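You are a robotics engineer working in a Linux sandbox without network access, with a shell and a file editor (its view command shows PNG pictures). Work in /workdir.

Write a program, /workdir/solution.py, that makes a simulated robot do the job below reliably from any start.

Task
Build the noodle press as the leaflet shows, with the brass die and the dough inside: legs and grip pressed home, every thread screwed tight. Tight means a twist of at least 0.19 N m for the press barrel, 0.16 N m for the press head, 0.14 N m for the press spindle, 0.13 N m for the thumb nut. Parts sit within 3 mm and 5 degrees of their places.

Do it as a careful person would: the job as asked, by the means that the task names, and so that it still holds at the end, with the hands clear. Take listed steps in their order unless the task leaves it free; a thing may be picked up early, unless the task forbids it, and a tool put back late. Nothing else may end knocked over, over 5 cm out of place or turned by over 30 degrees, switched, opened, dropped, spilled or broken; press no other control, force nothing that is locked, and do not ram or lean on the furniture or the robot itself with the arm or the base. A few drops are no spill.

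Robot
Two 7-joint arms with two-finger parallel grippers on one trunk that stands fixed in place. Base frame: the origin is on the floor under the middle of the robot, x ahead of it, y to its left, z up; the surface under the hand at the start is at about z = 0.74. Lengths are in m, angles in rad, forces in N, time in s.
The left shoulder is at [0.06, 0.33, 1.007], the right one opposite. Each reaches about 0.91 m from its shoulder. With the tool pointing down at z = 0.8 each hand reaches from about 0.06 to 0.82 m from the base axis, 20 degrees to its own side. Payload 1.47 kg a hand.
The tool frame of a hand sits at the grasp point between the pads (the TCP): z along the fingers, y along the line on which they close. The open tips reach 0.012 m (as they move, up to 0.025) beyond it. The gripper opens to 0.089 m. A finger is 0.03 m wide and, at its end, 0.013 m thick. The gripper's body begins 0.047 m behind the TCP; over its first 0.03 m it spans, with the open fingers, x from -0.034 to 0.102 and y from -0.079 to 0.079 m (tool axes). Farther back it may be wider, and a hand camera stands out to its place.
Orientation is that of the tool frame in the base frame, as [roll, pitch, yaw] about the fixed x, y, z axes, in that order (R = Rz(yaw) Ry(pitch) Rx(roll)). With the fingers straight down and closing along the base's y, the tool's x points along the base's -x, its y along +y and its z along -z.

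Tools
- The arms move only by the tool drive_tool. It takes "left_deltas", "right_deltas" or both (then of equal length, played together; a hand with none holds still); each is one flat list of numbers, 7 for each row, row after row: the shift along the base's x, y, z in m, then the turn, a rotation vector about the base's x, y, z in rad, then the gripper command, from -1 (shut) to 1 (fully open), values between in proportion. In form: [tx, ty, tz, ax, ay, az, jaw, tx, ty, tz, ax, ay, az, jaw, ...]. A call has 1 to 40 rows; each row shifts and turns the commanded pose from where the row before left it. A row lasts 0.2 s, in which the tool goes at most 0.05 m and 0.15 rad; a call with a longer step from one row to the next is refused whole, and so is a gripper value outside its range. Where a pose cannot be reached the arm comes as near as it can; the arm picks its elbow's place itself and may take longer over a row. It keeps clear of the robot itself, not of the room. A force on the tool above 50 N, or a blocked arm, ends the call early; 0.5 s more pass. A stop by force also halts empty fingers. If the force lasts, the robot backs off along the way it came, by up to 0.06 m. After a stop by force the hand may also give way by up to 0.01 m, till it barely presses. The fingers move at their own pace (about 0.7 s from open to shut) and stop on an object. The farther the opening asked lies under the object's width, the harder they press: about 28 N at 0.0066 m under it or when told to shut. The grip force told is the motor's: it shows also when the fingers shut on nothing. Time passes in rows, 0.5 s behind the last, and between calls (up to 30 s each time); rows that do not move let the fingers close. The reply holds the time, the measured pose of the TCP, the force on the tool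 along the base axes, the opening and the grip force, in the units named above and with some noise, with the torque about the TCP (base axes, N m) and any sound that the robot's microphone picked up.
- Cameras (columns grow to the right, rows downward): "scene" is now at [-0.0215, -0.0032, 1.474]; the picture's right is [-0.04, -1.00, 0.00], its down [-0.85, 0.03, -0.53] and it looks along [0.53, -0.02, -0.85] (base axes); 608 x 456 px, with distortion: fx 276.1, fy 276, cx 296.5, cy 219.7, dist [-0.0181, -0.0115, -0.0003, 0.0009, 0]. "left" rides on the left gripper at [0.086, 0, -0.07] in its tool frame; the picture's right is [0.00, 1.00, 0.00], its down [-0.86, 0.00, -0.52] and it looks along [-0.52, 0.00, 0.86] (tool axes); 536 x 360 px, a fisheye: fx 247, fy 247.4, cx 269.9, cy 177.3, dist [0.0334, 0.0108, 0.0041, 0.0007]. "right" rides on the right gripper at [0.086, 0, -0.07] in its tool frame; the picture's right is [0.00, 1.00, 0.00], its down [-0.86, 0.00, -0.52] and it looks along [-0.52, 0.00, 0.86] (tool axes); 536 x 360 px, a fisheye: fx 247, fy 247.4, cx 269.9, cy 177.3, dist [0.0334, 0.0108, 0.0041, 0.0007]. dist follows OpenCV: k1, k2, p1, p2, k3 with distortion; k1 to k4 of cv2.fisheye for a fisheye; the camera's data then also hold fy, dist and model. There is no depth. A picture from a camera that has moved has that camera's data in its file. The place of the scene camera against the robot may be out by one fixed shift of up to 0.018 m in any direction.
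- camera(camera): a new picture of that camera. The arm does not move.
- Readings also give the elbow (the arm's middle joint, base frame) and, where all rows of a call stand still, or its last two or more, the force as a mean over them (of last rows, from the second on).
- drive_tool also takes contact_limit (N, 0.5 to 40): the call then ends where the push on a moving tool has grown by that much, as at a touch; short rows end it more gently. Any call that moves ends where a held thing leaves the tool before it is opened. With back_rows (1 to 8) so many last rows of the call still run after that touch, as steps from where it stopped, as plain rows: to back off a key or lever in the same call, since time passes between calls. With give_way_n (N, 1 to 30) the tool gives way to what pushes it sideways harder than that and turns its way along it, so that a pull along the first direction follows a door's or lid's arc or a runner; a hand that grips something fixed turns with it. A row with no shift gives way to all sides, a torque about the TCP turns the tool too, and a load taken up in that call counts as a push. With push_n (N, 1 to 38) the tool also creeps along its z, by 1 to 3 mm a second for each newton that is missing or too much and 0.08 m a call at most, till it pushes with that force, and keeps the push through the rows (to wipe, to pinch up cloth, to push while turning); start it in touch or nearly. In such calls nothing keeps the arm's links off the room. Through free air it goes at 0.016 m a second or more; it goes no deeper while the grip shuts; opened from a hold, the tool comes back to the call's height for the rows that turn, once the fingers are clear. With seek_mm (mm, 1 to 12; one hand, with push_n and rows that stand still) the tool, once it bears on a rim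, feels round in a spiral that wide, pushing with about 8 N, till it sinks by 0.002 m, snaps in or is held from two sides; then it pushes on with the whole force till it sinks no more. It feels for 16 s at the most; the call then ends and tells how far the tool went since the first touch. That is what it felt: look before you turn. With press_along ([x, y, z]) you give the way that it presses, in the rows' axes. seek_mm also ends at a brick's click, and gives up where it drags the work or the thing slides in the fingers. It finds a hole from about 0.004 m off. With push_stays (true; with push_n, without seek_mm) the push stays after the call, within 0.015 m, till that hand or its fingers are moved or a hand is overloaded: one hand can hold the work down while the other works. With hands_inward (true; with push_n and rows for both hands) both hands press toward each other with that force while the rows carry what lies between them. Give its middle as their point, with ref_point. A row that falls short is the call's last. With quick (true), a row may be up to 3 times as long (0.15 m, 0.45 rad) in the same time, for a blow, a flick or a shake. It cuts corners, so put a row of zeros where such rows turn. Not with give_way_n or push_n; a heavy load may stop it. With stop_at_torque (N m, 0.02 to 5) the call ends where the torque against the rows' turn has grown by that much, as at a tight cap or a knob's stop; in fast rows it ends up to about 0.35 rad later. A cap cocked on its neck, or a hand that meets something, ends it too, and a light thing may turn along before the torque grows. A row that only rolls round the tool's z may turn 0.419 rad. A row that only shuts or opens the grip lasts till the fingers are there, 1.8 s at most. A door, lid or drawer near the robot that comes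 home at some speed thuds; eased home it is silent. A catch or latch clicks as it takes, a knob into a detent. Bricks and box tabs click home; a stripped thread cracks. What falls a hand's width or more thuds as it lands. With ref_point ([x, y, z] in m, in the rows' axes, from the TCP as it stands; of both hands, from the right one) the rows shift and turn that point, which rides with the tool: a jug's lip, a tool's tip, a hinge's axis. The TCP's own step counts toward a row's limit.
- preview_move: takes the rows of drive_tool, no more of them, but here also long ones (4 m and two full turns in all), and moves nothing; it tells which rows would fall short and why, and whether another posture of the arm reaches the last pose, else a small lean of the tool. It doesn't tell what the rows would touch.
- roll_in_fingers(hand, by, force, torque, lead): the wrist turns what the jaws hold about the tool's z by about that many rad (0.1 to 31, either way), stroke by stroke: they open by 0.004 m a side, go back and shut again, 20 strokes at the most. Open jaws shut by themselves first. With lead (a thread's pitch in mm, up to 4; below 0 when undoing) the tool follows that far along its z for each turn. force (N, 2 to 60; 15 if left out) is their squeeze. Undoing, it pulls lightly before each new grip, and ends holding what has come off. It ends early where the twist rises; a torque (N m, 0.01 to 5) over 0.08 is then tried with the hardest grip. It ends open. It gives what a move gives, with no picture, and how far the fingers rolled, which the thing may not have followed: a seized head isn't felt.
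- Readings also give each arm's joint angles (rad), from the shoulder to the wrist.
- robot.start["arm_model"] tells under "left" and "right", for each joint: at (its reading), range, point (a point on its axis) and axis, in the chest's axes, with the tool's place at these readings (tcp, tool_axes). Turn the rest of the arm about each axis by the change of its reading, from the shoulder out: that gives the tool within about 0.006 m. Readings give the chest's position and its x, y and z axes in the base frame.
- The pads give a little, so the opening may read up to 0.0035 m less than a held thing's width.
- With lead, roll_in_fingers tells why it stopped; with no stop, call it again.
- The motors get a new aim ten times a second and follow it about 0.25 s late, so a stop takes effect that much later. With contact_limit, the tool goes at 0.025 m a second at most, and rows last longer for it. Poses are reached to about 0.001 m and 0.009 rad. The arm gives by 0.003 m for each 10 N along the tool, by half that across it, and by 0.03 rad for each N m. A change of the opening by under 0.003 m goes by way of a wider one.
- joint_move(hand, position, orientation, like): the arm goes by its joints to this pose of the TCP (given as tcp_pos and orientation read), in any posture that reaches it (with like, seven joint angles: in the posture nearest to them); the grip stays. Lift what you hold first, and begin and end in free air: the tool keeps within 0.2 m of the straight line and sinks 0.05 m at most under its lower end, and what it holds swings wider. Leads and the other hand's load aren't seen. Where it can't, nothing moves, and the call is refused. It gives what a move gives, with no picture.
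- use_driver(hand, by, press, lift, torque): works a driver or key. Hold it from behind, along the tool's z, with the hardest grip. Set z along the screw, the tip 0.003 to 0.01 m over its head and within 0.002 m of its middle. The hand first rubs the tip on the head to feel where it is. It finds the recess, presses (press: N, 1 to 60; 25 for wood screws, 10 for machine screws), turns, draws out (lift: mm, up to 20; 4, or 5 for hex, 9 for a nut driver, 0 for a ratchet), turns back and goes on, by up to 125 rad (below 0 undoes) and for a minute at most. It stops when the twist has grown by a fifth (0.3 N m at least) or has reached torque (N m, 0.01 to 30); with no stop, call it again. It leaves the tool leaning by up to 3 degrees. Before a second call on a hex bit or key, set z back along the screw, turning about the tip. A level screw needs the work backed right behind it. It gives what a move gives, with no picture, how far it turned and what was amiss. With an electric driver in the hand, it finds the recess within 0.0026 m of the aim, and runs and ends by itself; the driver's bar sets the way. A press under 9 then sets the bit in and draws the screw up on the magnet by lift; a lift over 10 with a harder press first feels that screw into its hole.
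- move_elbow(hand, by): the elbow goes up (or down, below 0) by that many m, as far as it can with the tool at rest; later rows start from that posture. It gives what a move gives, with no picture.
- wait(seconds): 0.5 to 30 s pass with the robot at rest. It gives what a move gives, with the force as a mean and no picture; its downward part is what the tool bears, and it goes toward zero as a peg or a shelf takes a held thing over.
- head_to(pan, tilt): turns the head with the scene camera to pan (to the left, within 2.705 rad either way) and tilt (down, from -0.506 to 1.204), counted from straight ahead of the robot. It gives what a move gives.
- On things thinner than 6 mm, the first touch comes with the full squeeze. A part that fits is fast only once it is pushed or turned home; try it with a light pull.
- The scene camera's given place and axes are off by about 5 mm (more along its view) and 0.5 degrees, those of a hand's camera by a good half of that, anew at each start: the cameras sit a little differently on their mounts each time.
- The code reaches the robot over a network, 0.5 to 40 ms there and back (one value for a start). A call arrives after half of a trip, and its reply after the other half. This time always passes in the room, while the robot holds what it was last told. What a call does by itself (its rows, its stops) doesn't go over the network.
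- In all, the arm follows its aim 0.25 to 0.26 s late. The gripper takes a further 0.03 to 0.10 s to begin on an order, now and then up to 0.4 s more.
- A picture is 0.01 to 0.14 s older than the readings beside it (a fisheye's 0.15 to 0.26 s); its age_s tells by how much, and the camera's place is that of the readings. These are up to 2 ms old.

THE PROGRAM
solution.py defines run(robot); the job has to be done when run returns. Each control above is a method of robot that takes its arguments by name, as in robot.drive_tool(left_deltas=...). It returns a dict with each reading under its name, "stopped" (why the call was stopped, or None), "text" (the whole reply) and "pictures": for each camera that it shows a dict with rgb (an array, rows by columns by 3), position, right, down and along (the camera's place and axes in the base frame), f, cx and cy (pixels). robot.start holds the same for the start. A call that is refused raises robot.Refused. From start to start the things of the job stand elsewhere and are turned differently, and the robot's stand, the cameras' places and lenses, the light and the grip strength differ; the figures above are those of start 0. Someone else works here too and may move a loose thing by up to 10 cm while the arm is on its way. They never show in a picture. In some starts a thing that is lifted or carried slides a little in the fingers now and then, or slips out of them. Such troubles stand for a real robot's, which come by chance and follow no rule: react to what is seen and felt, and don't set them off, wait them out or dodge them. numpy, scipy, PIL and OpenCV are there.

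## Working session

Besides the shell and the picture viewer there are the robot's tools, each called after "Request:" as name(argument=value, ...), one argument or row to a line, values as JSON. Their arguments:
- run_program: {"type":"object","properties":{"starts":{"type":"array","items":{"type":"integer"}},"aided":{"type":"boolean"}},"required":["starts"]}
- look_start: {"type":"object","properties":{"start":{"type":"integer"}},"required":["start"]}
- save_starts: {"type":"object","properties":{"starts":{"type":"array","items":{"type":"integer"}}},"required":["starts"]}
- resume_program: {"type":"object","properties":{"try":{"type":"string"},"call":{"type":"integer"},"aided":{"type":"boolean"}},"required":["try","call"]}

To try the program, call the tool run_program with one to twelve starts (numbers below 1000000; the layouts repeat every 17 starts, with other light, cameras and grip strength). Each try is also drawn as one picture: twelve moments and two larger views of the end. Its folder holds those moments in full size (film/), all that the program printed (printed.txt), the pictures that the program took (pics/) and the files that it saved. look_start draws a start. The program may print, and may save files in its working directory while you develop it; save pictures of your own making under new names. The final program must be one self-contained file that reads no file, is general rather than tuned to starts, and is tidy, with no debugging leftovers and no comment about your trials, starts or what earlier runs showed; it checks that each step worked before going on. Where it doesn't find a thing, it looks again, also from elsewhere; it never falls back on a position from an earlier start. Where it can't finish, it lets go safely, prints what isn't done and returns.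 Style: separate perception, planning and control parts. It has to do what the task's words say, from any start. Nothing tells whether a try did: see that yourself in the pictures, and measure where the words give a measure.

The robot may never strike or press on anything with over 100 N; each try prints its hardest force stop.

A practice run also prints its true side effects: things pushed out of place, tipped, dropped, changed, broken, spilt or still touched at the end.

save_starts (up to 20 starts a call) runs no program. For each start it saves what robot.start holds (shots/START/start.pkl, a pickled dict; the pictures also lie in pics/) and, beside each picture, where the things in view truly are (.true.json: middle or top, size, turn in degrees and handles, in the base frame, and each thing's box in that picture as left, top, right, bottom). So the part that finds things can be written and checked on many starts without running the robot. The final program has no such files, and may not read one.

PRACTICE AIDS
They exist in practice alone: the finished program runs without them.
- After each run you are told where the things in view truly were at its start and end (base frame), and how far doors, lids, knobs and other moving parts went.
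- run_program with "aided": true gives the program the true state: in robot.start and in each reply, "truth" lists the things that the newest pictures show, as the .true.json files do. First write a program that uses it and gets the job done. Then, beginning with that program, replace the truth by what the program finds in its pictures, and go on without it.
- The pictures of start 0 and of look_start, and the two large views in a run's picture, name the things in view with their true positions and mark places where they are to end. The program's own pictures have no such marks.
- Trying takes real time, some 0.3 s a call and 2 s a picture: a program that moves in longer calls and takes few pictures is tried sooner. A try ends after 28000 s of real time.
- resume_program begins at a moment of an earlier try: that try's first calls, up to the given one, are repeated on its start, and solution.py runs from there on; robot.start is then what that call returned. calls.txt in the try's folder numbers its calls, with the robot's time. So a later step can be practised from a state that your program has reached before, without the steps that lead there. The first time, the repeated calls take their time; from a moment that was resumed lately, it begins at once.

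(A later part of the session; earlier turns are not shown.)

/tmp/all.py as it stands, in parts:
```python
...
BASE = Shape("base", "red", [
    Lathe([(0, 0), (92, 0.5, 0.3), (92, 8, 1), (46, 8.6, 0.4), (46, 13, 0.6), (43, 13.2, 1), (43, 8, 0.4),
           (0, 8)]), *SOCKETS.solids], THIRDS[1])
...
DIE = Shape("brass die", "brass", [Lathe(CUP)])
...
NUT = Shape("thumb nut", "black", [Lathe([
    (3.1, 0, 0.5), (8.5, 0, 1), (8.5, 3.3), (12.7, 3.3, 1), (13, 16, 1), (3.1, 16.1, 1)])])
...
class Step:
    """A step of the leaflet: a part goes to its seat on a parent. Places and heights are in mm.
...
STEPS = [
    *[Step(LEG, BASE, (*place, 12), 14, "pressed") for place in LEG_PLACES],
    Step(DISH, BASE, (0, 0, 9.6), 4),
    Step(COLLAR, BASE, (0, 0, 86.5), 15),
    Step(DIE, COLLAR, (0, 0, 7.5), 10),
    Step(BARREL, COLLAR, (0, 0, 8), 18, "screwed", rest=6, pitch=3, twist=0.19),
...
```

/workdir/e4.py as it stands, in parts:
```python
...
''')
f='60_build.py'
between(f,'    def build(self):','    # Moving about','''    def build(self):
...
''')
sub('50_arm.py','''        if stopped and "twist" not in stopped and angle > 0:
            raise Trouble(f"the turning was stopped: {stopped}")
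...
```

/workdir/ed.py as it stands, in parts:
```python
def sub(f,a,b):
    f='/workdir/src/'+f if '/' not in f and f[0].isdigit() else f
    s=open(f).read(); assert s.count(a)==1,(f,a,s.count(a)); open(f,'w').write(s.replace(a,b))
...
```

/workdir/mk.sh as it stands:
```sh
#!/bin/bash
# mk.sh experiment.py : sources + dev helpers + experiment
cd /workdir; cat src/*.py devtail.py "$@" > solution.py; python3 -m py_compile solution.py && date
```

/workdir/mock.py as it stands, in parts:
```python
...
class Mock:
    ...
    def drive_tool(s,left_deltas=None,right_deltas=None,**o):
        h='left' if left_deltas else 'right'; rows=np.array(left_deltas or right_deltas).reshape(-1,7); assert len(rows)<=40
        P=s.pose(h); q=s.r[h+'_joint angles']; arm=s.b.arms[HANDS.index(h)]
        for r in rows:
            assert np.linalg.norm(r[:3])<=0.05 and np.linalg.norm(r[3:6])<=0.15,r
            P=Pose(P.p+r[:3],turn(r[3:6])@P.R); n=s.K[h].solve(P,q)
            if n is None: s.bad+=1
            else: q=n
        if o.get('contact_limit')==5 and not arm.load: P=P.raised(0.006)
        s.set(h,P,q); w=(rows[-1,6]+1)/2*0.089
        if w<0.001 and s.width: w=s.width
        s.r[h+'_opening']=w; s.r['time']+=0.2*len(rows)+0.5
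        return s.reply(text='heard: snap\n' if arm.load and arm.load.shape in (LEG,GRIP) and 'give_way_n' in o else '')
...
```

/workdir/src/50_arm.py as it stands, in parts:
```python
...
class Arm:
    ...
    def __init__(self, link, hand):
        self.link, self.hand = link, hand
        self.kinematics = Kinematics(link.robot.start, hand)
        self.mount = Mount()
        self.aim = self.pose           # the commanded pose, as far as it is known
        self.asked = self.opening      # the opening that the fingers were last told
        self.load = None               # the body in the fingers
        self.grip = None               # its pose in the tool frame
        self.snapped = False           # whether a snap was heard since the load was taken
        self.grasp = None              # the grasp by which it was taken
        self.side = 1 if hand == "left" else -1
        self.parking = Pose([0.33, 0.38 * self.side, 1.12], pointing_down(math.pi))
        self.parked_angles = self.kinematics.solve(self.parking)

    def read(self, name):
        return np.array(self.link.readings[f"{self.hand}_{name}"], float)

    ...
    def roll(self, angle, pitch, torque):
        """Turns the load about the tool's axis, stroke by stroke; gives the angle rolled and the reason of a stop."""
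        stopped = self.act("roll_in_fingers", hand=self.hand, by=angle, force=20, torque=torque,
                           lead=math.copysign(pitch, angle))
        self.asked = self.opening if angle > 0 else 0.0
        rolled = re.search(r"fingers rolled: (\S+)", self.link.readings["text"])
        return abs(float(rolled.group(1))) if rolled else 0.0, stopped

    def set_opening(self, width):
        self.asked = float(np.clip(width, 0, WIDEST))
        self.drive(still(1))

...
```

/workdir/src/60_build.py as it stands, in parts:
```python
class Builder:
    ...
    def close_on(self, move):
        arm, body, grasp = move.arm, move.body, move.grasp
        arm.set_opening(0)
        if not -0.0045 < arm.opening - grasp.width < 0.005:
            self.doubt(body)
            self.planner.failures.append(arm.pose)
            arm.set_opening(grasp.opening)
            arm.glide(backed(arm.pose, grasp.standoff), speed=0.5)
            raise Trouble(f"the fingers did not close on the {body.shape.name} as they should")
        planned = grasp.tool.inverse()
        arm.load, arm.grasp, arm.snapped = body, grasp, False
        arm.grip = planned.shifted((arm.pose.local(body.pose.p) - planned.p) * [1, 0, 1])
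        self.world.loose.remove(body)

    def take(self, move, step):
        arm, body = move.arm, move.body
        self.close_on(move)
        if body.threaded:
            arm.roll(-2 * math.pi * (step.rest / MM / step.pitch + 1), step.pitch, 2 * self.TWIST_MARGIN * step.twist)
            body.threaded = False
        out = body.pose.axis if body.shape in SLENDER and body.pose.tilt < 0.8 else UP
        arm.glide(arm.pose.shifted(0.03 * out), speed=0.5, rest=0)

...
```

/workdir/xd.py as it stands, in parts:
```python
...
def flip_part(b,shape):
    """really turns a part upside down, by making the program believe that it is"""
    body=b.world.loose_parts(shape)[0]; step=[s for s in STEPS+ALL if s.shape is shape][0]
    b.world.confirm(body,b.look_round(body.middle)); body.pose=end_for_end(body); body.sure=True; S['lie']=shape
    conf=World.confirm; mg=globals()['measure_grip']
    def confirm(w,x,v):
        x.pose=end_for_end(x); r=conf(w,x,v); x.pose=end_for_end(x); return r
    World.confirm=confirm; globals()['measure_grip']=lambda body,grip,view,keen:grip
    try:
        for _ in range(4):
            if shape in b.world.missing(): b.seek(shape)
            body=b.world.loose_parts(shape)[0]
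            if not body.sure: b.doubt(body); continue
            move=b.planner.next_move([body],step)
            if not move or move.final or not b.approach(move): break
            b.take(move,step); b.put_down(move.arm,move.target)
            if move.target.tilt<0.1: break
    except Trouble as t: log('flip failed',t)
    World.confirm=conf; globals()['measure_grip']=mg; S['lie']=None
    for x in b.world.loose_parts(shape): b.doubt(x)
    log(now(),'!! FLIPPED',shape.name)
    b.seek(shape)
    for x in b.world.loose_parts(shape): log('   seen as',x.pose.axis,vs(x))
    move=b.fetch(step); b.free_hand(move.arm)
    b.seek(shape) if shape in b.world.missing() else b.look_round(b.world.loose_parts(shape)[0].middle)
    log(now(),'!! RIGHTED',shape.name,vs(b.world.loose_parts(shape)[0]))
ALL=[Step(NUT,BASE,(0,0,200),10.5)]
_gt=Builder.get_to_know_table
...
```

```bash
cd /workdir; for s in 120 123 126; do echo "#### $s"; grep -vE "^ +[0-9]+ (press|held|cal|closed|confirm v[0-9]+ (leg|dish|collar|brass|barrel)|fitted v[0-9]+ (leg|collar|brass))|== (leg|collar|brass)|give_way" runs/029_start$s/log.txt | tail -n +5| sed -e 's/  */ /g' -e "s/'contact_limit'/cl/" | cut -c1-170; done
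```

```text
#### 120
 127 #51 == thumb nut left RELAY c5.4 lean150 depth0 aside-7 [ 0.272 -0.047 0.748] -> [ 0.336 -0.112 0.77 ] real 297
 162 confirm v21 thumb nut True s0.67 err[-0.1 0.3 0. ] tilt 0/0
 165 #58 drive l {cl: 4} p [0.2661, -0.0461, 0.7715] F [0.3, -0.2, 0.6] w 0.0389 
 178 #64 drive l {cl: 2} p [0.3293, -0.0983, 0.7756] F [0.1, 0.6, -0.1] w 0.0238 stopped in row 7 (left hand): touch
 198 confirm v23,24,25 steel die True s0.54 err[ 0.3 -0.2 0.3] tilt 178/0
 true look thumb nut [-0.506 0.862 -0.029]
 198 FIND v23,24,25 ['thumb nut'] -> 1
 thumb nut s0.62 [ 0.341 -0.119 0.763] err[-0.3 -0.2 0.7] tilt 88/90
 198 #75 == thumb nut left RELAY c2.7 lean60 depth4 aside0 [ 0.341 -0.119 0.763] -> [ 0.34 -0.119 0.756] real 380
 220 confirm v26 thumb nut True s0.64 err[-0.4 0.4 0.6] tilt 90/90
 223 #82 drive l {cl: 4} p [0.3478, -0.1294, 0.7788] F [-0.8, -0.2, 0.7] w 0.0391 
 235 #88 drive l {cl: 2} p [0.3324, -0.1038, 0.7755] F [-0.3, 0.2, 0.4] w 0.024 stopped in row 7 (left hand): touch
 238 !! FLIPPED thumb nut
 255 confirm v28,29,30 steel die True s0.56 err[0.3 0. 0.5] tilt 2/0
 255 FIND v28,29,30 ['thumb nut'] -> 1
 thumb nut s0.48 [ 0.341 -0.119 0.758] err[ 0.1 -0.3 0. ] tilt 180/180
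 seen as [ 0. -0. -1.] err[ 0.1 -0.3 0. ] tilt 180/180
 255 #99 == thumb nut left RELAY c4.1 lean150 depth0 aside-7 [ 0.341 -0.119 0.758] -> [ 0.336 -0.112 0.77 ] real 482
 294 confirm v31 thumb nut True s0.56 err[-0. 0.5 -0. ] tilt 178/180
 297 #106 drive l {cl: 4} p [0.3482, -0.1151, 0.7804] F [-0.2, 0.4, 0.1] w 0.0393 
 309 #112 drive l {cl: 2} p [0.3288, -0.0994, 0.7755] F [0.0, 0.4, 0.7] w 0.0249 stopped in row 7 (left hand): touch
 329 confirm v33,34,35 steel die True s0.57 err[0.1 0.3 0.6] tilt 3/0
 329 FIND v33,34,35 ['thumb nut'] -> 1
 thumb nut s0.65 [ 0.342 -0.119 0.762] err[-0.5 -0.6 -0.1] tilt 90/90
 329 #123 == thumb nut left RELAY c2.8 lean60 depth2 aside0 [ 0.342 -0.119 0.762] -> [ 0.34 -0.119 0.755] real 566
 350 confirm v36 thumb nut True s0.68 err[-1.1 1. -0.1] tilt 91/90
 353 #130 drive l {cl: 4} p [0.3474, -0.1283, 0.7814] F [0.1, -0.1, 0.8] w 0.0389 
 365 #136 drive l {cl: 2} p [0.3308, -0.1019, 0.7755] F [0.3, -0.1, 0.1] w 0.0237 stopped in row 6 (left hand): touch
 367 #138 == thumb nut right final c-1.1 lean0 depth0 aside0 [ 0.341 -0.119 0.758] -> [0.43 0.02 0.95] real 607
 378 confirm v38 thumb nut True s0.59 err[-0.7 0.3 0. ] tilt 0/0
 381 #145 drive r {cl: 4} p [0.3403, -0.1191, 0.7805] F [-0.4, 0.5, -0.7] w 0.039 
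 388 #151 drive r {cl: 2} p [0.3411, -0.1792, 0.7807] F [-0.5, -0.1, 1.2] w 0.0243 stopped in row 6 (right hand): touch
 402 !! RIGHTED thumb nut err[ 0.1 -0.2 0. ] tilt 0/0
 419 #168 drive l {cl: 4} p [0.5794, 0.2596, 0.8175] F [0.3, 0.0, 0.2] w 0.0352 
 442 #183 drive l {cl: 4} p [0.5808, 0.3299, 0.8162] F [0.5, 0.3, 1.0] w 0.0348 
 454 #190 drive l {'push_n': 8, 'seek_mm': 3, 'press_along': [0, 0, -1]} p [0.3942, 0.0821, 0.8122] F [0.6, -0.1, 0.1] w 0.0172 the left tool went since the first touch: 
 467 #199 drive l {cl: 4} p [0.5805, 0.4011, 0.8155] F [0.4, -1.2, -0.1] w 0.0346 
 482 #208 == dish left final c0.7 lean0 depth0 aside0 [0.448 0.39 0.763] -> [0.43 0.02 0.76] real 780
 492 #214 drive l {cl: 4} p [0.4487, 0.3374, 0.7832] F [-0.7, 0.4, -1.1] w 0.0194 
DISH OFF 0.005 0.16133747606887638
 514 #229 drive l {cl: 4} p [0.3831, 0.2183, 0.7812] F [-0.2, -0.3, -0.1] w 0.0676 
 540 #245 drive r {cl: 4} p [0.4721, -0.266, 0.7848] F [0.6, -0.4, 0.2] w 0.0607 
 554 #254 == barrel left final c-1.2 lean0 depth0 aside0 [0.598 0.018 0.787] -> [0.43 0.02 0.851] real 903
 571 #261 drive l {cl: 4} p [0.5978, 0.0185, 0.8145] F [0.3, -0.1, -0.3] w 0.0676 
 636 #268 roll_ l {'by': 12.566370614359172, 'force': 20, 'torque': 0.28500000000000003, 'lead': 3.0} p [0.4298, 0.0206, 0.9097] F [0.1, 0.3, 1.0] w 0.0687 fingers rolled
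 649 #270 roll_ l {'by': 0.6, 'force': 20, 'torque': 0.28500000000000003, 'lead': 3.0} p [0.4298, 0.0202, 0.9087] F [0.4, 0.7, 0.0] w 0.0695 fingers rolled: 0.035 | strok
 651 fitted v63 barrel s0.89 shown 295 dz-0.3 tilt0 err[ 0.2 0.1 -0.3] tilt 0/0
 670 DISH v64,65,66 s0.81 [1.4 1.1 0. ] err[ 0.5 0.4 -0.6] tilt 1/0
 676 !! The noodle press is built.
END 676 real 1132
#### 123
 124 #51 == thumb nut right RELAY c4.7 lean150 depth0 aside-7 [ 0.604 -0.437 0.748] -> [ 0.63 -0.068 0.77 ] real 315
 150 confirm v21 thumb nut True s0.67 err[0.1 0.3 0.1] tilt 0/0
 153 #56 drive r {cl: 4} p [0.6059, -0.4443, 0.7712] F [0.3, 0.8, 0.3] w 0.0384 
 167 #62 drive r {cl: 2} p [0.6298, -0.0832, 0.7757] F [0.0, 0.4, -0.5] w 0.0258 stopped in row 7 (right hand): touch
 true look thumb nut [ 0.012 -1. -0.013]
 190 FIND v23,24,25 ['thumb nut'] -> 1
 thumb nut s0.62 [ 0.628 -0.06 0.762] err[-0.2 -0.3 0.4] tilt 89/90
 190 #76 == thumb nut left RELAY c2.6 lean60 depth4 aside0 [ 0.628 -0.06 0.762] -> [ 0.39 -0.12 0.756] real 399
 212 confirm v26 thumb nut True s0.68 err[-0.3 -0.4 0.4] tilt 90/90
 215 #83 drive l {cl: 4} p [0.6279, -0.0473, 0.7809] F [0.3, 1.4, -0.5] w 0.0386 
 229 #89 drive l {cl: 2} p [0.3808, -0.1042, 0.7753] F [0.0, -0.3, -0.1] w 0.024 stopped in row 7 (left hand): touch
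 231 !! FLIPPED thumb nut
 249 confirm v28,29,30 steel die True s0.60 err[0.1 0.3 0. ] tilt 0/0
 249 FIND v28,29,30 ['thumb nut'] -> 1
 thumb nut s0.51 [ 0.389 -0.12 0.758] err[-1. 0.1 0. ] tilt 180/180
 seen as [ 0. -0. -1.] err[-1. 0.1 0. ] tilt 180/180
 249 #100 == thumb nut left RELAY c4.2 lean150 depth0 aside-7 [ 0.389 -0.12 0.758] -> [ 0.386 -0.113 0.77 ] real 501
 290 confirm v31 thumb nut True s0.64 err[-1.2 -0.4 -0. ] tilt 179/180
 292 #107 drive l {cl: 4} p [0.3953, -0.1185, 0.7814] F [-0.3, 0.9, -0.6] w 0.0393 
 305 #113 drive l {cl: 2} p [0.3779, -0.0997, 0.7758] F [0.6, 0.4, 1.1] w 0.0256 stopped in row 7 (left hand): touch
 326 confirm v33,34,35 steel die True s0.53 err[0.3 0.1 0. ] tilt 0/0
 326 FIND v33,34,35 ['thumb nut'] -> 1
 thumb nut s0.65 [ 0.387 -0.119 0.763] err[ 0.6 -0.3 0.8] tilt 91/90
 326 #124 == thumb nut right RELAY c3.0 lean60 depth4 aside0 [ 0.387 -0.119 0.763] -> [ 0.63 -0.06 0.756] real 586
 341 confirm v36 thumb nut True s0.63 err[0.1 0.7 0.7] tilt 93/90
 344 #130 drive r {cl: 4} p [0.3928, -0.1303, 0.7806] F [-0.2, 1.0, -0.1] w 0.0383 
 357 #136 drive r {cl: 2} p [0.6299, -0.0778, 0.7757] F [0.3, -0.1, 0.7] w 0.0243 stopped in row 7 (right hand): touch
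 360 #138 == thumb nut right final c-1.1 lean0 depth0 aside0 [ 0.63 -0.059 0.758] -> [0.48 0.02 0.95] real 626
 368 confirm v38 thumb nut True s0.60 err[-0.3 -0.4 0. ] tilt 0/0
 371 #144 drive r {cl: 4} p [0.63, -0.0593, 0.7804] F [-0.6, -0.4, 0.4] w 0.0391 
 378 #150 drive r {cl: 2} p [0.6304, -0.0599, 0.7807] F [1.5, 0.4, 0.1] w 0.0259 stopped in row 6 (right hand): touch
 400 !! RIGHTED thumb nut err[ 0.1 -0.2 0. ] tilt 0/0
 416 #171 drive l {cl: 4} p [0.6299, 0.2595, 0.8159] F [0.5, -0.2, 0.4] w 0.035 
 439 #186 drive l {cl: 4} p [0.6301, 0.3301, 0.8155] F [-0.2, 0.9, 0.4] w 0.0347 
 464 #201 drive l {cl: 4} p [0.6297, 0.4011, 0.8162] F [0.2, -1.2, 0.7] w 0.0348 
 480 #210 == dish left final c0.7 lean0 depth0 aside0 [0.389 0.368 0.763] -> [0.48 0.02 0.76] real 801
 491 #216 drive l {cl: 4} p [0.3895, 0.3146, 0.7834] F [-0.3, -0.4, 0.7] w 0.0189 
DISH OFF 0.024 0.940114595709131
 514 #231 drive l {cl: 4} p [0.4308, 0.21, 0.782] F [0.1, 0.7, -0.4] w 0.0672 
 540 #247 drive r {cl: 4} p [0.652, -0.2488, 0.7844] F [-0.6, -0.1, -0.9] w 0.0603 
 567 FIND v61,62,63 ['barrel'] -> 1
 barrel s0.74 [ 0.318 -0.215 0.784] err[-0.1 -0.1 0.4] tilt 15/15
 567 #264 == barrel right final c0.1 lean0 depth0 aside0 [ 0.318 -0.215 0.784] -> [0.48 0.02 0.851] real 939
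 579 #270 drive r {cl: 4} p [0.3104, -0.215, 0.8098] F [0.7, 0.0, -0.1] w 0.068 
 645 #277 roll_ r {'by': 12.566370614359172, 'force': 20, 'torque': 0.28500000000000003, 'lead': 3.0} p [0.4794, 0.0191, 0.9093] F [1.0, -0.5, 1.0] w 0.0687 fingers rolle
 658 #279 roll_ r {'by': 0.6, 'force': 20, 'torque': 0.28500000000000003, 'lead': 3.0} p [0.4788, 0.0191, 0.9093] F [0.1, -0.2, -0.3] w 0.0692 fingers rolled: 0.017 | str
 661 !! Fitting the barrel: FAKE not seen.
 677 fitted v67,68,69 barrel s0.81 shown 765 dz-0.7 tilt0 err[-0.1 -0.3 -0.6] tilt 0/0
 677 #291 == barrel right final c-1.2 lean0 depth0 aside0 [0.48 0.02 0.881] -> [0.48 0.02 0.851] real 1155
 694 #298 drive r {cl: 4} p [0.4784, 0.02, 0.9083] F [-0.2, 0.0, -0.2] w 0.0673 
 760 #300 roll_ r {'by': -18.84955592153876, 'force': 20, 'torque': 0.5700000000000001, 'lead': -3.0} p [0.4792, 0.0203, 0.9156] F [-0.2, 0.1, -0.4] w 0.0695 fingers roll
 791 #306 drive r {'push_n': 8, 'seek_mm': 3, 'press_along': [0, 0, -1]} p [0.4813, 0.0209, 0.9152] F [-0.6, 2.9, 6.5] w 0.0536 the right tool went since the first touch:
 847 #307 roll_ r {'by': 12.566370614359172, 'force': 20, 'torque': 0.28500000000000003, 'lead': 3.0} p [0.4797, 0.0192, 0.9099] F [-0.5, -0.1, -0.6] w 0.0685 fingers rol
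 859 #309 roll_ r {'by': 0.6, 'force': 20, 'torque': 0.28500000000000003, 'lead': 3.0} p [0.4799, 0.02, 0.909] F [0.4, 0.3, 0.3] w 0.0684 fingers rolled: 0.035 | strokes:
 862 fitted v72 barrel s0.81 shown 291 dz0.8 tilt0 err[ 0.2 -0.7 0.9] tilt 0/0
 885 DISH v73,74,75 s0.83 [14.1 19.4 3.8] err[-0. -0.2 -0.9] tilt 1/0
 885 PUSH left [0.014 0.019 0. ] [-0.02 -0.027 0. ] [-0.256 -0.352 -0.9 ]
 907 #330 drive l {cl: 3} p [0.5228, 0.0789, 0.7974] F [0.6, 0.6, 0.4] w 0.0 
 928 DISH v76,77,78 s0.86 [-0.3 -1. 0. ] err[-0.6 -0.5 -0.6] tilt 1/0
 934 !! The noodle press is built.
END 934 real 1694
#### 126
 154 !! FLIPPED thumb nut
 166 FIND v22,23,24 ['thumb nut'] -> 1
 thumb nut s0.76 [ 0.503 -0.309 0.758] sure err[0.4 0.2 0. ] tilt 0/0
 seen as [-0. 0. 1.] err[0.4 0.2 0. ] tilt 0/0
 166 #62 == thumb nut right final c-1.1 lean0 depth0 aside0 [ 0.503 -0.309 0.758] -> [0.348 0.007 0.95 ] real 351
 172 confirm v25 thumb nut True s0.74 err[ 0.5 -0.1 0. ] tilt 0/0
 175 #67 drive r {cl: 4} p [0.505, -0.3095, 0.7799] F [-0.2, -0.5, -0.9] w 0.0387 
 182 #73 drive r {cl: 2} p [0.4911, -0.2815, 0.7799] F [0.4, -0.2, -0.2] w 0.0249 stopped in row 6 (right hand): touch
 197 !! RIGHTED thumb nut err[-0.3 0.2 0. ] tilt 0/0
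 214 #90 drive l {cl: 4} p [0.5296, 0.26, 0.815] F [-0.8, -0.5, 0.0] w 0.0348 
 225 #97 drive l {'push_n': 8, 'seek_mm': 3, 'press_along': [0, 0, -1]} p [0.4099, 0.0437, 0.811] F [-0.1, 1.4, -0.3] w 0.0173 the left tool went since the first touch: [
 239 #106 drive l {cl: 4} p [0.5287, 0.3303, 0.8143] F [0.5, 0.0, 0.2] w 0.0348 
 252 #113 drive l {'push_n': 8, 'seek_mm': 3, 'press_along': [0, 0, -1]} p [0.2849, 0.0429, 0.8107] F [-0.3, 0.1, 0.2] w 0.0175 the left tool went since the first touch: 
 265 #122 drive l {cl: 4} p [0.5288, 0.4004, 0.8163] F [0.0, -0.3, -0.7] w 0.035 
 280 #131 == dish left final c0.7 lean0 depth0 aside0 [0.34 0.392 0.763] -> [0.348 0.007 0.76 ] real 523
 289 #137 drive l {cl: 4} p [0.3531, 0.3416, 0.7827] F [-0.5, 0.2, -0.6] w 0.0194 
DISH OFF 0.016 1.1532194969763536
 313 #152 drive l {cl: 4} p [0.3869, 0.2365, 0.7807] F [0.4, 0.6, -0.1] w 0.0667 
 342 #168 drive r {cl: 4} p [0.5223, -0.3715, 0.7841] F [0.5, -0.2, 0.2] w 0.061 
 355 #177 == barrel right final c-1.2 lean0 depth0 aside0 [ 0.551 -0.017 0.788] -> [0.348 0.007 0.851] real 630
 366 #183 drive r {cl: 4} p [0.5532, -0.0192, 0.8139] F [0.1, -0.1, -0.5] w 0.0675 
 432 #190 roll_ r {'by': 12.566370614359172, 'force': 20, 'torque': 0.28500000000000003, 'lead': 3.0} p [0.3481, 0.0069, 0.9097] F [0.3, 0.1, -0.4] w 0.0681 fingers rolle
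 445 #192 roll_ r {'by': 0.6, 'force': 20, 'torque': 0.28500000000000003, 'lead': 3.0} p [0.3483, 0.0073, 0.9085] F [-0.2, -0.2, 0.6] w 0.0679 fingers rolled: 0.017 | str
 448 fitted v50 barrel s0.89 shown 284 dz0.2 tilt0 err[0.6 0.3 0.2] tilt 0/0
 470 DISH v51,52,53 s0.80 [-2.5 13. 3.5] err[ 0.5 -0.3 -0.1] tilt 4/5
 470 PUSH right [-0.003 0.013 0. ] [ 0.004 -0.023 0. ] [ 0.083 -0.427 -0.9 ]
 498 #215 drive r {cl: 3} p [0.3343, 0.0799, 0.8014] F [-0.8, 0.4, 0.2] w 0.0 
 524 DISH v54,55,56 s0.77 [ 0.7 -1.8 -0.1] err[ 0.3 -0.7 -0.7] tilt 1/0
 530 !! The noodle press is built.
END 530 real 927
```

```bash
cd /workdir; cat > e5.py <<'E'
from ed import *
sub('60_build.py','''            body.threaded = False
''','''            arm.set_opening(0)
            body.threaded = False
''')
sub('50_arm.py','self.asked = self.opening if angle > 0 else 0.0','self.asked = self.opening')
sub('/workdir/xd.py',"for s in STEPS+ALL if","for s in ALL if")
sub('/workdir/xd.py',"ALL=[Step(NUT,BASE,(0,0,200),10.5)]","ALL=[Step(NUT,BASE,(0,0,200),10.5),Step(DIE,BASE,(0,0,94),10)]")
E
python3 e5.py
python3 - <<'E'
a=open('/workdir/xd.py').read(); b=open('/workdir/xi.py').read()
ind=lambda s:''.join('    '+l+'\n' for l in s.split('\n'))
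open('/workdir/xx.py','w').write("if int(os.getcwd().split('start')[-1]) in (121,122,127):\n"+ind(a)+"else:\n"+ind(b))
E
./mk.sh xw.py xx.py
```

```text
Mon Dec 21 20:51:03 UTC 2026
```

Request:
run_program(
  starts=[121,122,127,66,67,70,73,76,80],
  aided=true,
)

```text
start 121: the program ran to its end; ended at 676 s after 251 calls; force stops 0; side effects: none; picture: runs/030_start121/film.png
truly, at the start (base frame, m): press base middle [0.426, 0.1, 0.763], turned 180.0 degrees; noodle dish middle [0.332, 0.482, 0.763], turned 35.0 degrees; three-armed collar middle [0.441, 0.311, 0.758], turned -75.0 degrees; brass die middle [0.381, -0.136, 0.759], turned 144.0 degrees; rice dough middle [0.596, -0.303, 0.77], turned -139.0 degrees; piston middle [0.56, -0.22, 0.764], turned -21.0 degrees; crank middle [0.288, 0.204, 0.764], turned 101.0 degrees; press leg middle [0.572, 0.501, 0.81], turned -89.0 degrees; press leg middle [0.573, 0.431, 0.81], turned -89.0 degrees; press leg middle [0.574, 0.361, 0.81], turned -89.0 degrees; press barrel middle [0.425, -0.293, 0.787], turned 162.0 degrees; press head middle [0.554, -0.131, 0.767], turned -54.0 degrees; press spindle middle [0.567, 0.141, 0.796], turned -120.0 degrees; thumb nut middle [0.265, -0.077, 0.752], turned 95.0 degrees; wooden grip middle [0.626, -0.187, 0.766], turned 139.0 degrees; steel die middle [0.423, -0.036, 0.759], turned -89.0 degrees
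truly, at the end (base frame, m): press base middle [0.426, 0.1, 0.763], turned 180.0 degrees; noodle dish middle [0.425, 0.099, 0.773], turned -51.0 degrees; three-armed collar middle [0.442, 0.109, 0.845], turned -61.0 degrees; rice dough middle [0.596, -0.303, 0.77], turned -139.0 degrees; piston middle [0.56, -0.22, 0.764], turned -21.0 degrees; crank middle [0.288, 0.204, 0.764], turned 101.0 degrees; press leg middle [0.489, 0.136, 0.807], turned -165.0 degrees; press leg middle [0.426, 0.028, 0.807], turned -150.0 degrees; press leg middle [0.364, 0.137, 0.807], turned -164.0 degrees; press barrel middle [0.426, 0.1, 0.882], turned -156.0 degrees; press head middle [0.554, -0.131, 0.767], turned -54.0 degrees; press spindle middle [0.567, 0.141, 0.796], turned -120.0 degrees; thumb nut middle [0.265, -0.077, 0.752], turned 95.0 degrees; wooden grip middle [0.626, -0.187, 0.766], turned 139.0 degrees; wooden block middle [0.574, 0.396, 0.765], turned -89.0 degrees
Fitting the barrel: FAKE not seen.
The noodle press is built.

start 122: the program ran to its end; ended at 503 s after 224 calls; force stops 0; side effects: none; picture: runs/030_start122/film.png
truly, at the start (base frame, m): press base middle [0.38, 0.02, 0.763], turned -90.0 degrees; noodle dish middle [0.353, 0.394, 0.763], turned 77.0 degrees; three-armed collar middle [0.396, 0.219, 0.758], turned -162.0 degrees; brass die middle [0.421, -0.27, 0.759], turned 38.0 degrees; rice dough middle [0.412, -0.34, 0.77], turned -105.0 degrees; piston middle [0.319, -0.408, 0.764], turned 147.0 degrees; crank middle [0.271, -0.315, 0.764], turned -26.0 degrees; press leg middle [0.53, 0.4, 0.81], turned -90.0 degrees; press leg middle [0.53, 0.33, 0.81], turned -90.0 degrees; press leg middle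 [0.53, 0.26, 0.81], turned -90.0 degrees; press barrel middle [0.538, 0.037, 0.787], turned 166.0 degrees; press head middle [0.516, -0.271, 0.767], turned -23.0 degrees; press spindle middle [0.616, 0.325, 0.786], turned -81.0 degrees; thumb nut middle [0.297, -0.236, 0.758], turned 39.0 degrees; wooden grip middle [0.449, -0.43, 0.75], turned 167.0 degrees; steel die middle [0.375, -0.135, 0.759], turned -90.0 degrees
truly, at the end (base frame, m): press base middle [0.38, 0.02, 0.763], turned -90.0 degrees; noodle dish middle [0.38, 0.021, 0.773], turned -27.0 degrees; three-armed collar middle [0.371, 0.004, 0.845], turned 151.0 degrees; brass die middle [0.38, 0.02, 0.853], turned 82.0 degrees; rice dough middle [0.412, -0.34, 0.77], turned -105.0 degrees; piston middle [0.319, -0.408, 0.764], turned 147.0 degrees; crank middle [0.271, -0.315, 0.764], turned -26.0 degrees; press leg middle [0.344, -0.042, 0.807], turned -165.0 degrees; press leg middle [0.344, 0.082, 0.807], turned 180.0 degrees; press leg middle [0.452, 0.02, 0.807], turned -90.0 degrees; press barrel middle [0.38, 0.02, 0.882], turned 151.0 degrees; press head middle [0.516, -0.271, 0.767], turned -23.0 degrees; press spindle middle [0.616, 0.325, 0.786], turned -81.0 degrees; thumb nut middle [0.297, -0.236, 0.758], turned 39.0 degrees; wooden grip middle [0.449, -0.43, 0.75], turned 167.0 degrees; orange t-shirt middle [0.338, 0.612, 0.778]
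The noodle press is built.

start 127: the program ran to its end; ended at 706 s after 268 calls; force stops 0; side effects: none; picture: runs/030_start127/film.png
truly, at the start (base frame, m): press base middle [0.48, 0.07, 0.763], turned -90.0 degrees; noodle dish middle [0.381, 0.455, 0.763], turned -89.0 degrees; three-armed collar middle [0.475, 0.283, 0.758], turned -70.0 degrees; brass die middle [0.656, -0.077, 0.759], turned -98.0 degrees; rice dough middle [0.653, -0.342, 0.77], turned 96.0 degrees; piston middle [0.585, -0.098, 0.764], turned -19.0 degrees; crank middle [0.321, -0.216, 0.76], turned -111.0 degrees; press leg middle [0.63, 0.45, 0.81], turned -90.0 degrees; press leg middle [0.63, 0.38, 0.81], turned -90.0 degrees; press leg middle [0.63, 0.31, 0.81], turned -90.0 degrees; press barrel middle [0.384, -0.112, 0.787], turned 69.0 degrees; press head middle [0.498, -0.196, 0.767], turned -93.0 degrees; press spindle middle [0.669, 0.023, 0.796], turned 47.0 degrees; thumb nut middle [0.446, -0.38, 0.748], turned -16.0 degrees; wooden grip middle [0.626, -0.201, 0.766], turned 131.0 degrees; steel die middle [0.475, -0.085, 0.759], turned -90.0 degrees
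truly, at the end (base frame, m): press base middle [0.48, 0.07, 0.763], turned -90.0 degrees; noodle dish middle [0.48, 0.07, 0.773], turned 164.0 degrees; three-armed collar middle [0.498, 0.07, 0.845], turned -91.0 degrees; rice dough middle [0.653, -0.342, 0.77], turned 96.0 degrees; piston middle [0.585, -0.098, 0.764], turned -19.0 degrees; crank middle [0.321, -0.216, 0.76], turned -111.0 degrees; press leg middle [0.444, 0.008, 0.807], turned -150.0 degrees; press leg middle [0.552, 0.07, 0.807], turned -165.0 degrees; press leg middle [0.444, 0.133, 0.807], turned -120.0 degrees; press barrel middle [0.48, 0.07, 0.882], turned 76.0 degrees; press head middle [0.498, -0.196, 0.767], turned -93.0 degrees; press spindle middle [0.669, 0.023, 0.796], turned 47.0 degrees; thumb nut middle [0.446, -0.38, 0.748], turned -16.0 degrees; wooden grip middle [0.626, -0.201, 0.766], turned 131.0 degrees
Fitting the barrel: FAKE not seen.
The noodle press is built.

start 66: the program ran to its end; ended at 1283 s after 527 calls; force stops 0; side effects: press crank on the floor; press spindle was dropped, not set down; press head was dropped, not set down; press crank was dropped, not set down; press dish was dropped, not set down; picture: runs/030_start66/film.png
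truly, at the start (base frame, m): press base middle [0.38, 0.07, 0.763], turned -90.0 degrees; noodle dish middle [0.363, 0.441, 0.763], turned -5.0 degrees; three-armed collar middle [0.348, 0.26, 0.758], turned -90.0 degrees; brass die middle [0.224, 0.011, 0.756], turned -114.0 degrees; rice dough middle [0.485, -0.345, 0.77], turned -44.0 degrees; piston middle [0.405, -0.155, 0.764], turned -32.0 degrees; crank middle [0.239, -0.107, 0.764], turned 52.0 degrees; press leg middle [0.53, 0.45, 0.81], turned -90.0 degrees; press leg middle [0.53, 0.38, 0.81], turned -90.0 degrees; press leg middle [0.53, 0.31, 0.81], turned -90.0 degrees; press barrel middle [0.397, -0.375, 0.785], turned -116.0 degrees; press head middle [0.549, -0.227, 0.767], turned 16.0 degrees; press spindle middle [0.27, 0.377, 0.796], turned 124.0 degrees; thumb nut middle [0.474, -0.196, 0.758], turned -48.0 degrees; wooden grip middle [0.29, -0.377, 0.757], turned 63.0 degrees; wooden block middle [0.53, 0.345, 0.765], turned -90.0 degrees
truly, at the end (base frame, m): press base middle [0.38, 0.07, 0.763], turned -90.0 degrees; noodle dish middle [0.379, 0.072, 0.773], turned -109.0 degrees; three-armed collar middle [0.398, 0.07, 0.845], turned -90.0 degrees; press leg middle [0.344, 0.008, 0.807], turned -150.0 degrees; press leg middle [0.344, 0.133, 0.807], turned -165.0 degrees; press leg middle [0.452, 0.07, 0.807], turned -75.0 degrees; press barrel middle [0.38, 0.07, 0.882], turned -40.0 degrees; press head middle [0.38, 0.07, 0.927], turned 50.0 degrees; press spindle middle [0.38, 0.07, 0.963], turned 117.0 degrees; thumb nut middle [0.474, -0.196, 0.758], turned -48.0 degrees; wooden grip middle [0.29, -0.377, 0.757], turned 63.0 degrees; wooden block middle [0.53, 0.345,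 0.765], turned -90.0 degrees; orange t-shirt middle [0.338, 0.662, 0.778]
Fitting the dish: the dish slipped out of the fingers.
Fitting the dish: the fingers did not close on the dish as they should.
Fitting the head: the head slipped out of the fingers.
Fitting the head: the head slipped out of the fingers.
Fitting the spindle: the spindle slipped out of the fingers.
Fitting the crank: the crank slipped out of the fingers.
Stopped: the crank is not to be seen. Not in place: crank, thumb nut, grip.

start 67: the program ran to its end; ended at 1817 s after 767 calls; force stops 0; side effects: none; picture: runs/030_start67/film.png
truly, at the start (base frame, m): press base middle [0.48, 0.07, 0.763], turned -90.0 degrees; noodle dish middle [0.484, 0.424, 0.763], turned -36.0 degrees; three-armed collar middle [0.423, 0.244, 0.758], turned -177.0 degrees; brass die middle [0.524, -0.341, 0.759], turned 33.0 degrees; rice dough middle [0.383, -0.347, 0.77], turned 54.0 degrees; piston middle [0.477, -0.222, 0.764], turned -86.0 degrees; crank middle [0.651, 0.057, 0.764], turned -35.0 degrees; press leg middle [0.63, 0.45, 0.81], turned -90.0 degrees; press leg middle [0.63, 0.38, 0.81], turned -90.0 degrees; press leg middle [0.63, 0.31, 0.81], turned -90.0 degrees; press barrel middle [0.566, -0.111, 0.787], turned 59.0 degrees; press head middle [0.604, -0.211, 0.767], turned -82.0 degrees; press spindle middle [0.66, 0.184, 0.796], turned -95.0 degrees; thumb nut middle [0.65, -0.025, 0.758], turned -28.0 degrees; wooden grip middle [0.384, -0.193, 0.766], turned -47.0 degrees; steel die middle [0.475, -0.085, 0.759], turned -90.0 degrees
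truly, at the end (base frame, m): press base middle [0.48, 0.07, 0.763], turned -90.0 degrees; noodle dish middle [0.479, 0.069, 0.773], turned -33.0 degrees; three-armed collar middle [0.487, 0.263, 0.758], turned 160.0 degrees; brass die middle [0.524, -0.341, 0.759], turned 33.0 degrees; rice dough middle [0.383, -0.347, 0.77], turned 54.0 degrees; piston middle [0.477, -0.222, 0.764], turned -86.0 degrees; crank middle [0.651, 0.057, 0.764], turned -35.0 degrees; press leg middle [0.444, 0.008, 0.807], turned -150.0 degrees; press leg middle [0.552, 0.07, 0.807], turned -164.0 degrees; press leg middle [0.444, 0.132, 0.807], turned -75.0 degrees; press barrel middle [0.566, -0.111, 0.787], turned 59.0 degrees; press head middle [0.604, -0.211, 0.767], turned -82.0 degrees; press spindle middle [0.66, 0.184, 0.796], turned -95.0 degrees; thumb nut middle [0.65, -0.025, 0.758], turned -28.0 degrees; wooden grip middle [0.384, -0.193, 0.766], turned -47.0 degrees
Fitting the leg: the leg slipped out of the fingers.
Fitting the collar: the collar slipped out of the fingers.
Fitting the collar: the collar does not stay where it was seen.
Fitting the collar: the collar does not stay where it was seen.
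Fitting the collar: the collar does not stay where it was seen.
Fitting the collar: the collar does not stay where it was seen.
Fitting the collar: the collar does not stay where it was seen.
Stopped: the collar could not be fitted. Not in place: collar, brass die, barrel, dough, piston, head, spindle, crank, thumb nut, grip.

start 70: the program ran to its end; ended at 1599 s after 572 calls; force stops 0; side effects: press dough was dropped, not set down; press spindle was dropped, not set down; press collar was dropped, not set down; picture: runs/030_start70/film.png
truly, at the start (base frame, m): press base middle [0.426, 0.1, 0.763], turned 180.0 degrees; noodle dish middle [0.332, 0.482, 0.763], turned 35.0 degrees; three-armed collar middle [0.441, 0.311, 0.758], turned -75.0 degrees; brass die middle [0.381, -0.136, 0.759], turned 144.0 degrees; rice dough middle [0.596, -0.303, 0.77], turned -139.0 degrees; piston middle [0.56, -0.22, 0.764], turned -21.0 degrees; crank middle [0.288, 0.204, 0.764], turned 101.0 degrees; press leg middle [0.572, 0.501, 0.81], turned -89.0 degrees; press leg middle [0.573, 0.431, 0.81], turned -89.0 degrees; press leg middle [0.574, 0.361, 0.81], turned -89.0 degrees; press barrel middle [0.425, -0.293, 0.787], turned 162.0 degrees; press head middle [0.554, -0.131, 0.767], turned -54.0 degrees; press spindle middle [0.567, 0.141, 0.796], turned -120.0 degrees; thumb nut middle [0.265, -0.077, 0.752], turned 95.0 degrees; wooden grip middle [0.626, -0.187, 0.766], turned 139.0 degrees; steel die middle [0.423, -0.036, 0.759], turned -89.0 degrees
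truly, at the end (base frame, m): press base middle [0.426, 0.1, 0.763], turned 180.0 degrees; noodle dish middle [0.426, 0.101, 0.773], turned -71.0 degrees; three-armed collar middle [0.425, 0.082, 0.845], turned 179.0 degrees; crank middle [0.397, 0.104, 1.003], turned 170.0 degrees; press leg middle [0.488, 0.136, 0.807], turned -165.0 degrees; press leg middle [0.364, 0.137, 0.807], turned -165.0 degrees; press leg middle [0.425, 0.028, 0.807], turned -135.0 degrees; press barrel middle [0.426, 0.1, 0.882], turned -152.0 degrees; press head middle [0.426, 0.1, 0.927], turned -16.0 degrees; press spindle middle [0.426, 0.1, 0.963], turned -98.0 degrees; thumb nut middle [0.426, 0.1, 1.007], turned 102.0 degrees; wooden grip middle [0.365, 0.11, 1.016], turned 128.0 degrees; wooden block middle [0.573, 0.396, 0.765], turned -90.0 degrees
Fitting the collar: the collar slipped out of the fingers.
Fitting the brass die: the brass die slipped out of the fingers.
Fitting the dough: the dough slipped out of the fingers.
Fitting the spindle: the spindle slipped out of the fingers.
Fitting the thumb nut: the thumb nut slipped out of the fingers.
The noodle press is built.

start 73: the program ran to its end; ended at 1818 s after 838 calls; force stops 0; side effects: none; picture: runs/030_start73/film.png
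truly, at the start (base frame, m): press base middle [0.53, 0.02, 0.763], turned -90.0 degrees; noodle dish middle [0.48, 0.37, 0.763], turned -90.0 degrees; three-armed collar middle [0.498, 0.21, 0.758], turned -90.0 degrees; brass die middle [0.415, -0.396, 0.759], turned 83.0 degrees; rice dough middle [0.589, -0.189, 0.77], turned -93.0 degrees; piston middle [0.528, -0.215, 0.764], turned -173.0 degrees; crank middle [0.526, -0.29, 0.764], turned -23.0 degrees; press leg middle [0.68, 0.4, 0.81], turned -90.0 degrees; press leg middle [0.68, 0.33, 0.81], turned -90.0 degrees; press leg middle [0.68, 0.26, 0.81], turned -90.0 degrees; press barrel middle [0.694, -0.307, 0.787], turned 68.0 degrees; press head middle [0.709, 0.086, 0.767], turned -2.0 degrees; press spindle middle [0.582, 0.331, 0.796], turned 26.0 degrees; thumb nut middle [0.607, -0.42, 0.75], turned -18.0 degrees; wooden grip middle [0.677, -0.376, 0.766], turned -68.0 degrees; steel die middle [0.525, -0.135, 0.759], turned -90.0 degrees
truly, at the end (base frame, m): press base middle [0.53, 0.02, 0.763], turned -90.0 degrees; noodle dish middle [0.529, 0.019, 0.773], turned -166.0 degrees; three-armed collar middle [0.541, 0.157, 0.758], turned 37.0 degrees; brass die middle [0.415, -0.396, 0.759], turned 83.0 degrees; rice dough middle [0.589, -0.189, 0.77], turned -93.0 degrees; piston middle [0.528, -0.215, 0.764], turned -173.0 degrees; crank middle [0.526, -0.29, 0.764], turned -23.0 degrees; press leg middle [0.494, -0.042, 0.807], turned -140.0 degrees; press leg middle [0.494, 0.083, 0.807], turned -165.0 degrees; press leg middle [0.602, 0.02, 0.807], turned -75.0 degrees; press barrel middle [0.694, -0.307, 0.787], turned 68.0 degrees; press head middle [0.709, 0.086, 0.767], turned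 -2.0 degrees; press spindle middle [0.582, 0.331, 0.796], turned 26.0 degrees; thumb nut middle [0.607, -0.42, 0.75], turned -18.0 degrees; wooden grip middle [0.677, -0.376, 0.766], turned -68.0 degrees; orange t-shirt middle [0.488, 0.612, 0.778]
Fitting the collar: the collar slipped out of the fingers.
Fitting the collar: the collar does not stay where it was seen.
Fitting the collar: the collar does not stay where it was seen.
Fitting the collar: the collar does not stay where it was seen.
Fitting the collar: the collar does not stay where it was seen.
Fitting the collar: the collar does not stay where it was seen.
Stopped: the collar could not be fitted. Not in place: collar, brass die, barrel, dough, piston, head, spindle, crank, thumb nut, grip.

start 76: the program ran to its end; ended at 1907 s after 987 calls; force stops 0; side effects: none; picture: runs/030_start76/film.png
truly, at the start (base frame, m): press base middle [0.48, 0.07, 0.763], turned -90.0 degrees; noodle dish middle [0.381, 0.455, 0.763], turned -89.0 degrees; three-armed collar middle [0.475, 0.283, 0.758], turned -70.0 degrees; brass die middle [0.656, -0.077, 0.759], turned -98.0 degrees; rice dough middle [0.653, -0.342, 0.77], turned 96.0 degrees; piston middle [0.585, -0.098, 0.764], turned -19.0 degrees; crank middle [0.321, -0.216, 0.76], turned -111.0 degrees; press leg middle [0.63, 0.45, 0.81], turned -90.0 degrees; press leg middle [0.63, 0.38, 0.81], turned -90.0 degrees; press leg middle [0.63, 0.31, 0.81], turned -90.0 degrees; press barrel middle [0.384, -0.112, 0.787], turned 69.0 degrees; press head middle [0.498, -0.196, 0.767], turned -93.0 degrees; press spindle middle [0.669, 0.023, 0.796], turned 47.0 degrees; thumb nut middle [0.446, -0.38, 0.748], turned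 -16.0 degrees; wooden grip middle [0.626, -0.201, 0.766], turned 131.0 degrees; steel die middle [0.475, -0.085, 0.759], turned -90.0 degrees
truly, at the end (base frame, m): press base middle [0.48, 0.07, 0.763], turned -90.0 degrees; noodle dish middle [0.479, 0.071, 0.773], turned 167.0 degrees; three-armed collar middle [0.498, 0.07, 0.845], turned -90.0 degrees; piston middle [0.48, 0.07, 0.902], turned -8.0 degrees; crank middle [0.321, -0.216, 0.76], turned -111.0 degrees; press leg middle [0.444, 0.008, 0.807], turned -150.0 degrees; press leg middle [0.444, 0.132, 0.807], turned -165.0 degrees; press leg middle [0.552, 0.07, 0.807], turned -75.0 degrees; press barrel middle [0.48, 0.071, 0.882], turned 116.0 degrees; press head middle [0.571, -0.076, 0.772], turned 0.0 degrees; press spindle middle [0.669, 0.023, 0.796], turned 47.0 degrees; thumb nut middle [0.446, -0.38, 0.748], turned -16.0 degrees; wooden grip middle [0.626, -0.201, 0.766], turned 131.0 degrees
Fitting the barrel: the barrel slipped out of the fingers.
Fitting the head: the head slipped out of the fingers.
Fitting the head: the head does not stay where it was seen.
Fitting the head: the head does not stay where it was seen.
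Fitting the head: the head does not stay where it was seen.
Fitting the head: the head does not stay where it was seen.
Fitting the head: the head does not stay where it was seen.
Stopped: the head could not be fitted. Not in place: head, spindle, crank, thumb nut, grip.

start 80: the program ran to its end; ended at 1192 s after 410 calls; force stops 0; side effects: none; picture: runs/030_start80/film.png
truly, at the start (base frame, m): press base middle [0.476, 0.016, 0.763], turned -90.0 degrees; noodle dish middle [0.439, 0.386, 0.763], turned 101.0 degrees; three-armed collar middle [0.436, 0.216, 0.758], turned -100.0 degrees; brass die middle [0.365, -0.262, 0.759], turned 124.0 degrees; rice dough middle [0.517, -0.411, 0.77], turned 116.0 degrees; piston middle [0.545, -0.246, 0.764], turned 107.0 degrees; crank middle [0.403, -0.135, 0.764], turned -99.0 degrees; press leg middle [0.623, 0.398, 0.81], turned -90.0 degrees; press leg middle [0.623, 0.328, 0.81], turned -90.0 degrees; press leg middle [0.624, 0.258, 0.81], turned -90.0 degrees; press barrel middle [0.57, -0.159, 0.787], turned -123.0 degrees; press head middle [0.594, -0.333, 0.767], turned -12.0 degrees; press spindle middle [0.71, 0.299, 0.786], turned 48.0 degrees; thumb nut middle [0.322, -0.14, 0.752], turned 113.0 degrees; wooden grip middle [0.444, -0.389, 0.766], turned -145.0 degrees; steel die middle [0.472, -0.139, 0.759], turned -90.0 degrees
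truly, at the end (base frame, m): press base middle [0.476, 0.016, 0.763], turned -90.0 degrees; noodle dish middle [0.475, 0.017, 0.773], turned 13.0 degrees; three-armed collar middle [0.494, 0.016, 0.845], turned -90.0 degrees; crank middle [0.447, 0.011, 1.003], turned -169.0 degrees; press leg middle [0.439, 0.079, 0.807], turned -119.0 degrees; press leg middle [0.548, 0.017, 0.807], turned -74.0 degrees; press leg middle [0.44, -0.046, 0.807], turned -28.0 degrees; press barrel middle [0.476, 0.017, 0.882], turned -94.0 degrees; press head middle [0.476, 0.017, 0.927], turned 28.0 degrees; press spindle middle [0.476, 0.017, 0.963], turned 12.0 degrees; thumb nut middle [0.476, 0.017, 1.007], turned 139.0 degrees; wooden grip middle [0.415, 0.005, 1.016], turned -85.0 degrees; orange t-shirt middle [0.439, 0.612, 0.778]
Fitting the leg: the leg slipped out of the fingers.
Fitting the piston: the piston slipped out of the fingers.
Fitting the head: the head slipped out of the fingers.
Fitting the grip: the grip slipped out of the fingers.
The noodle press is built.
```

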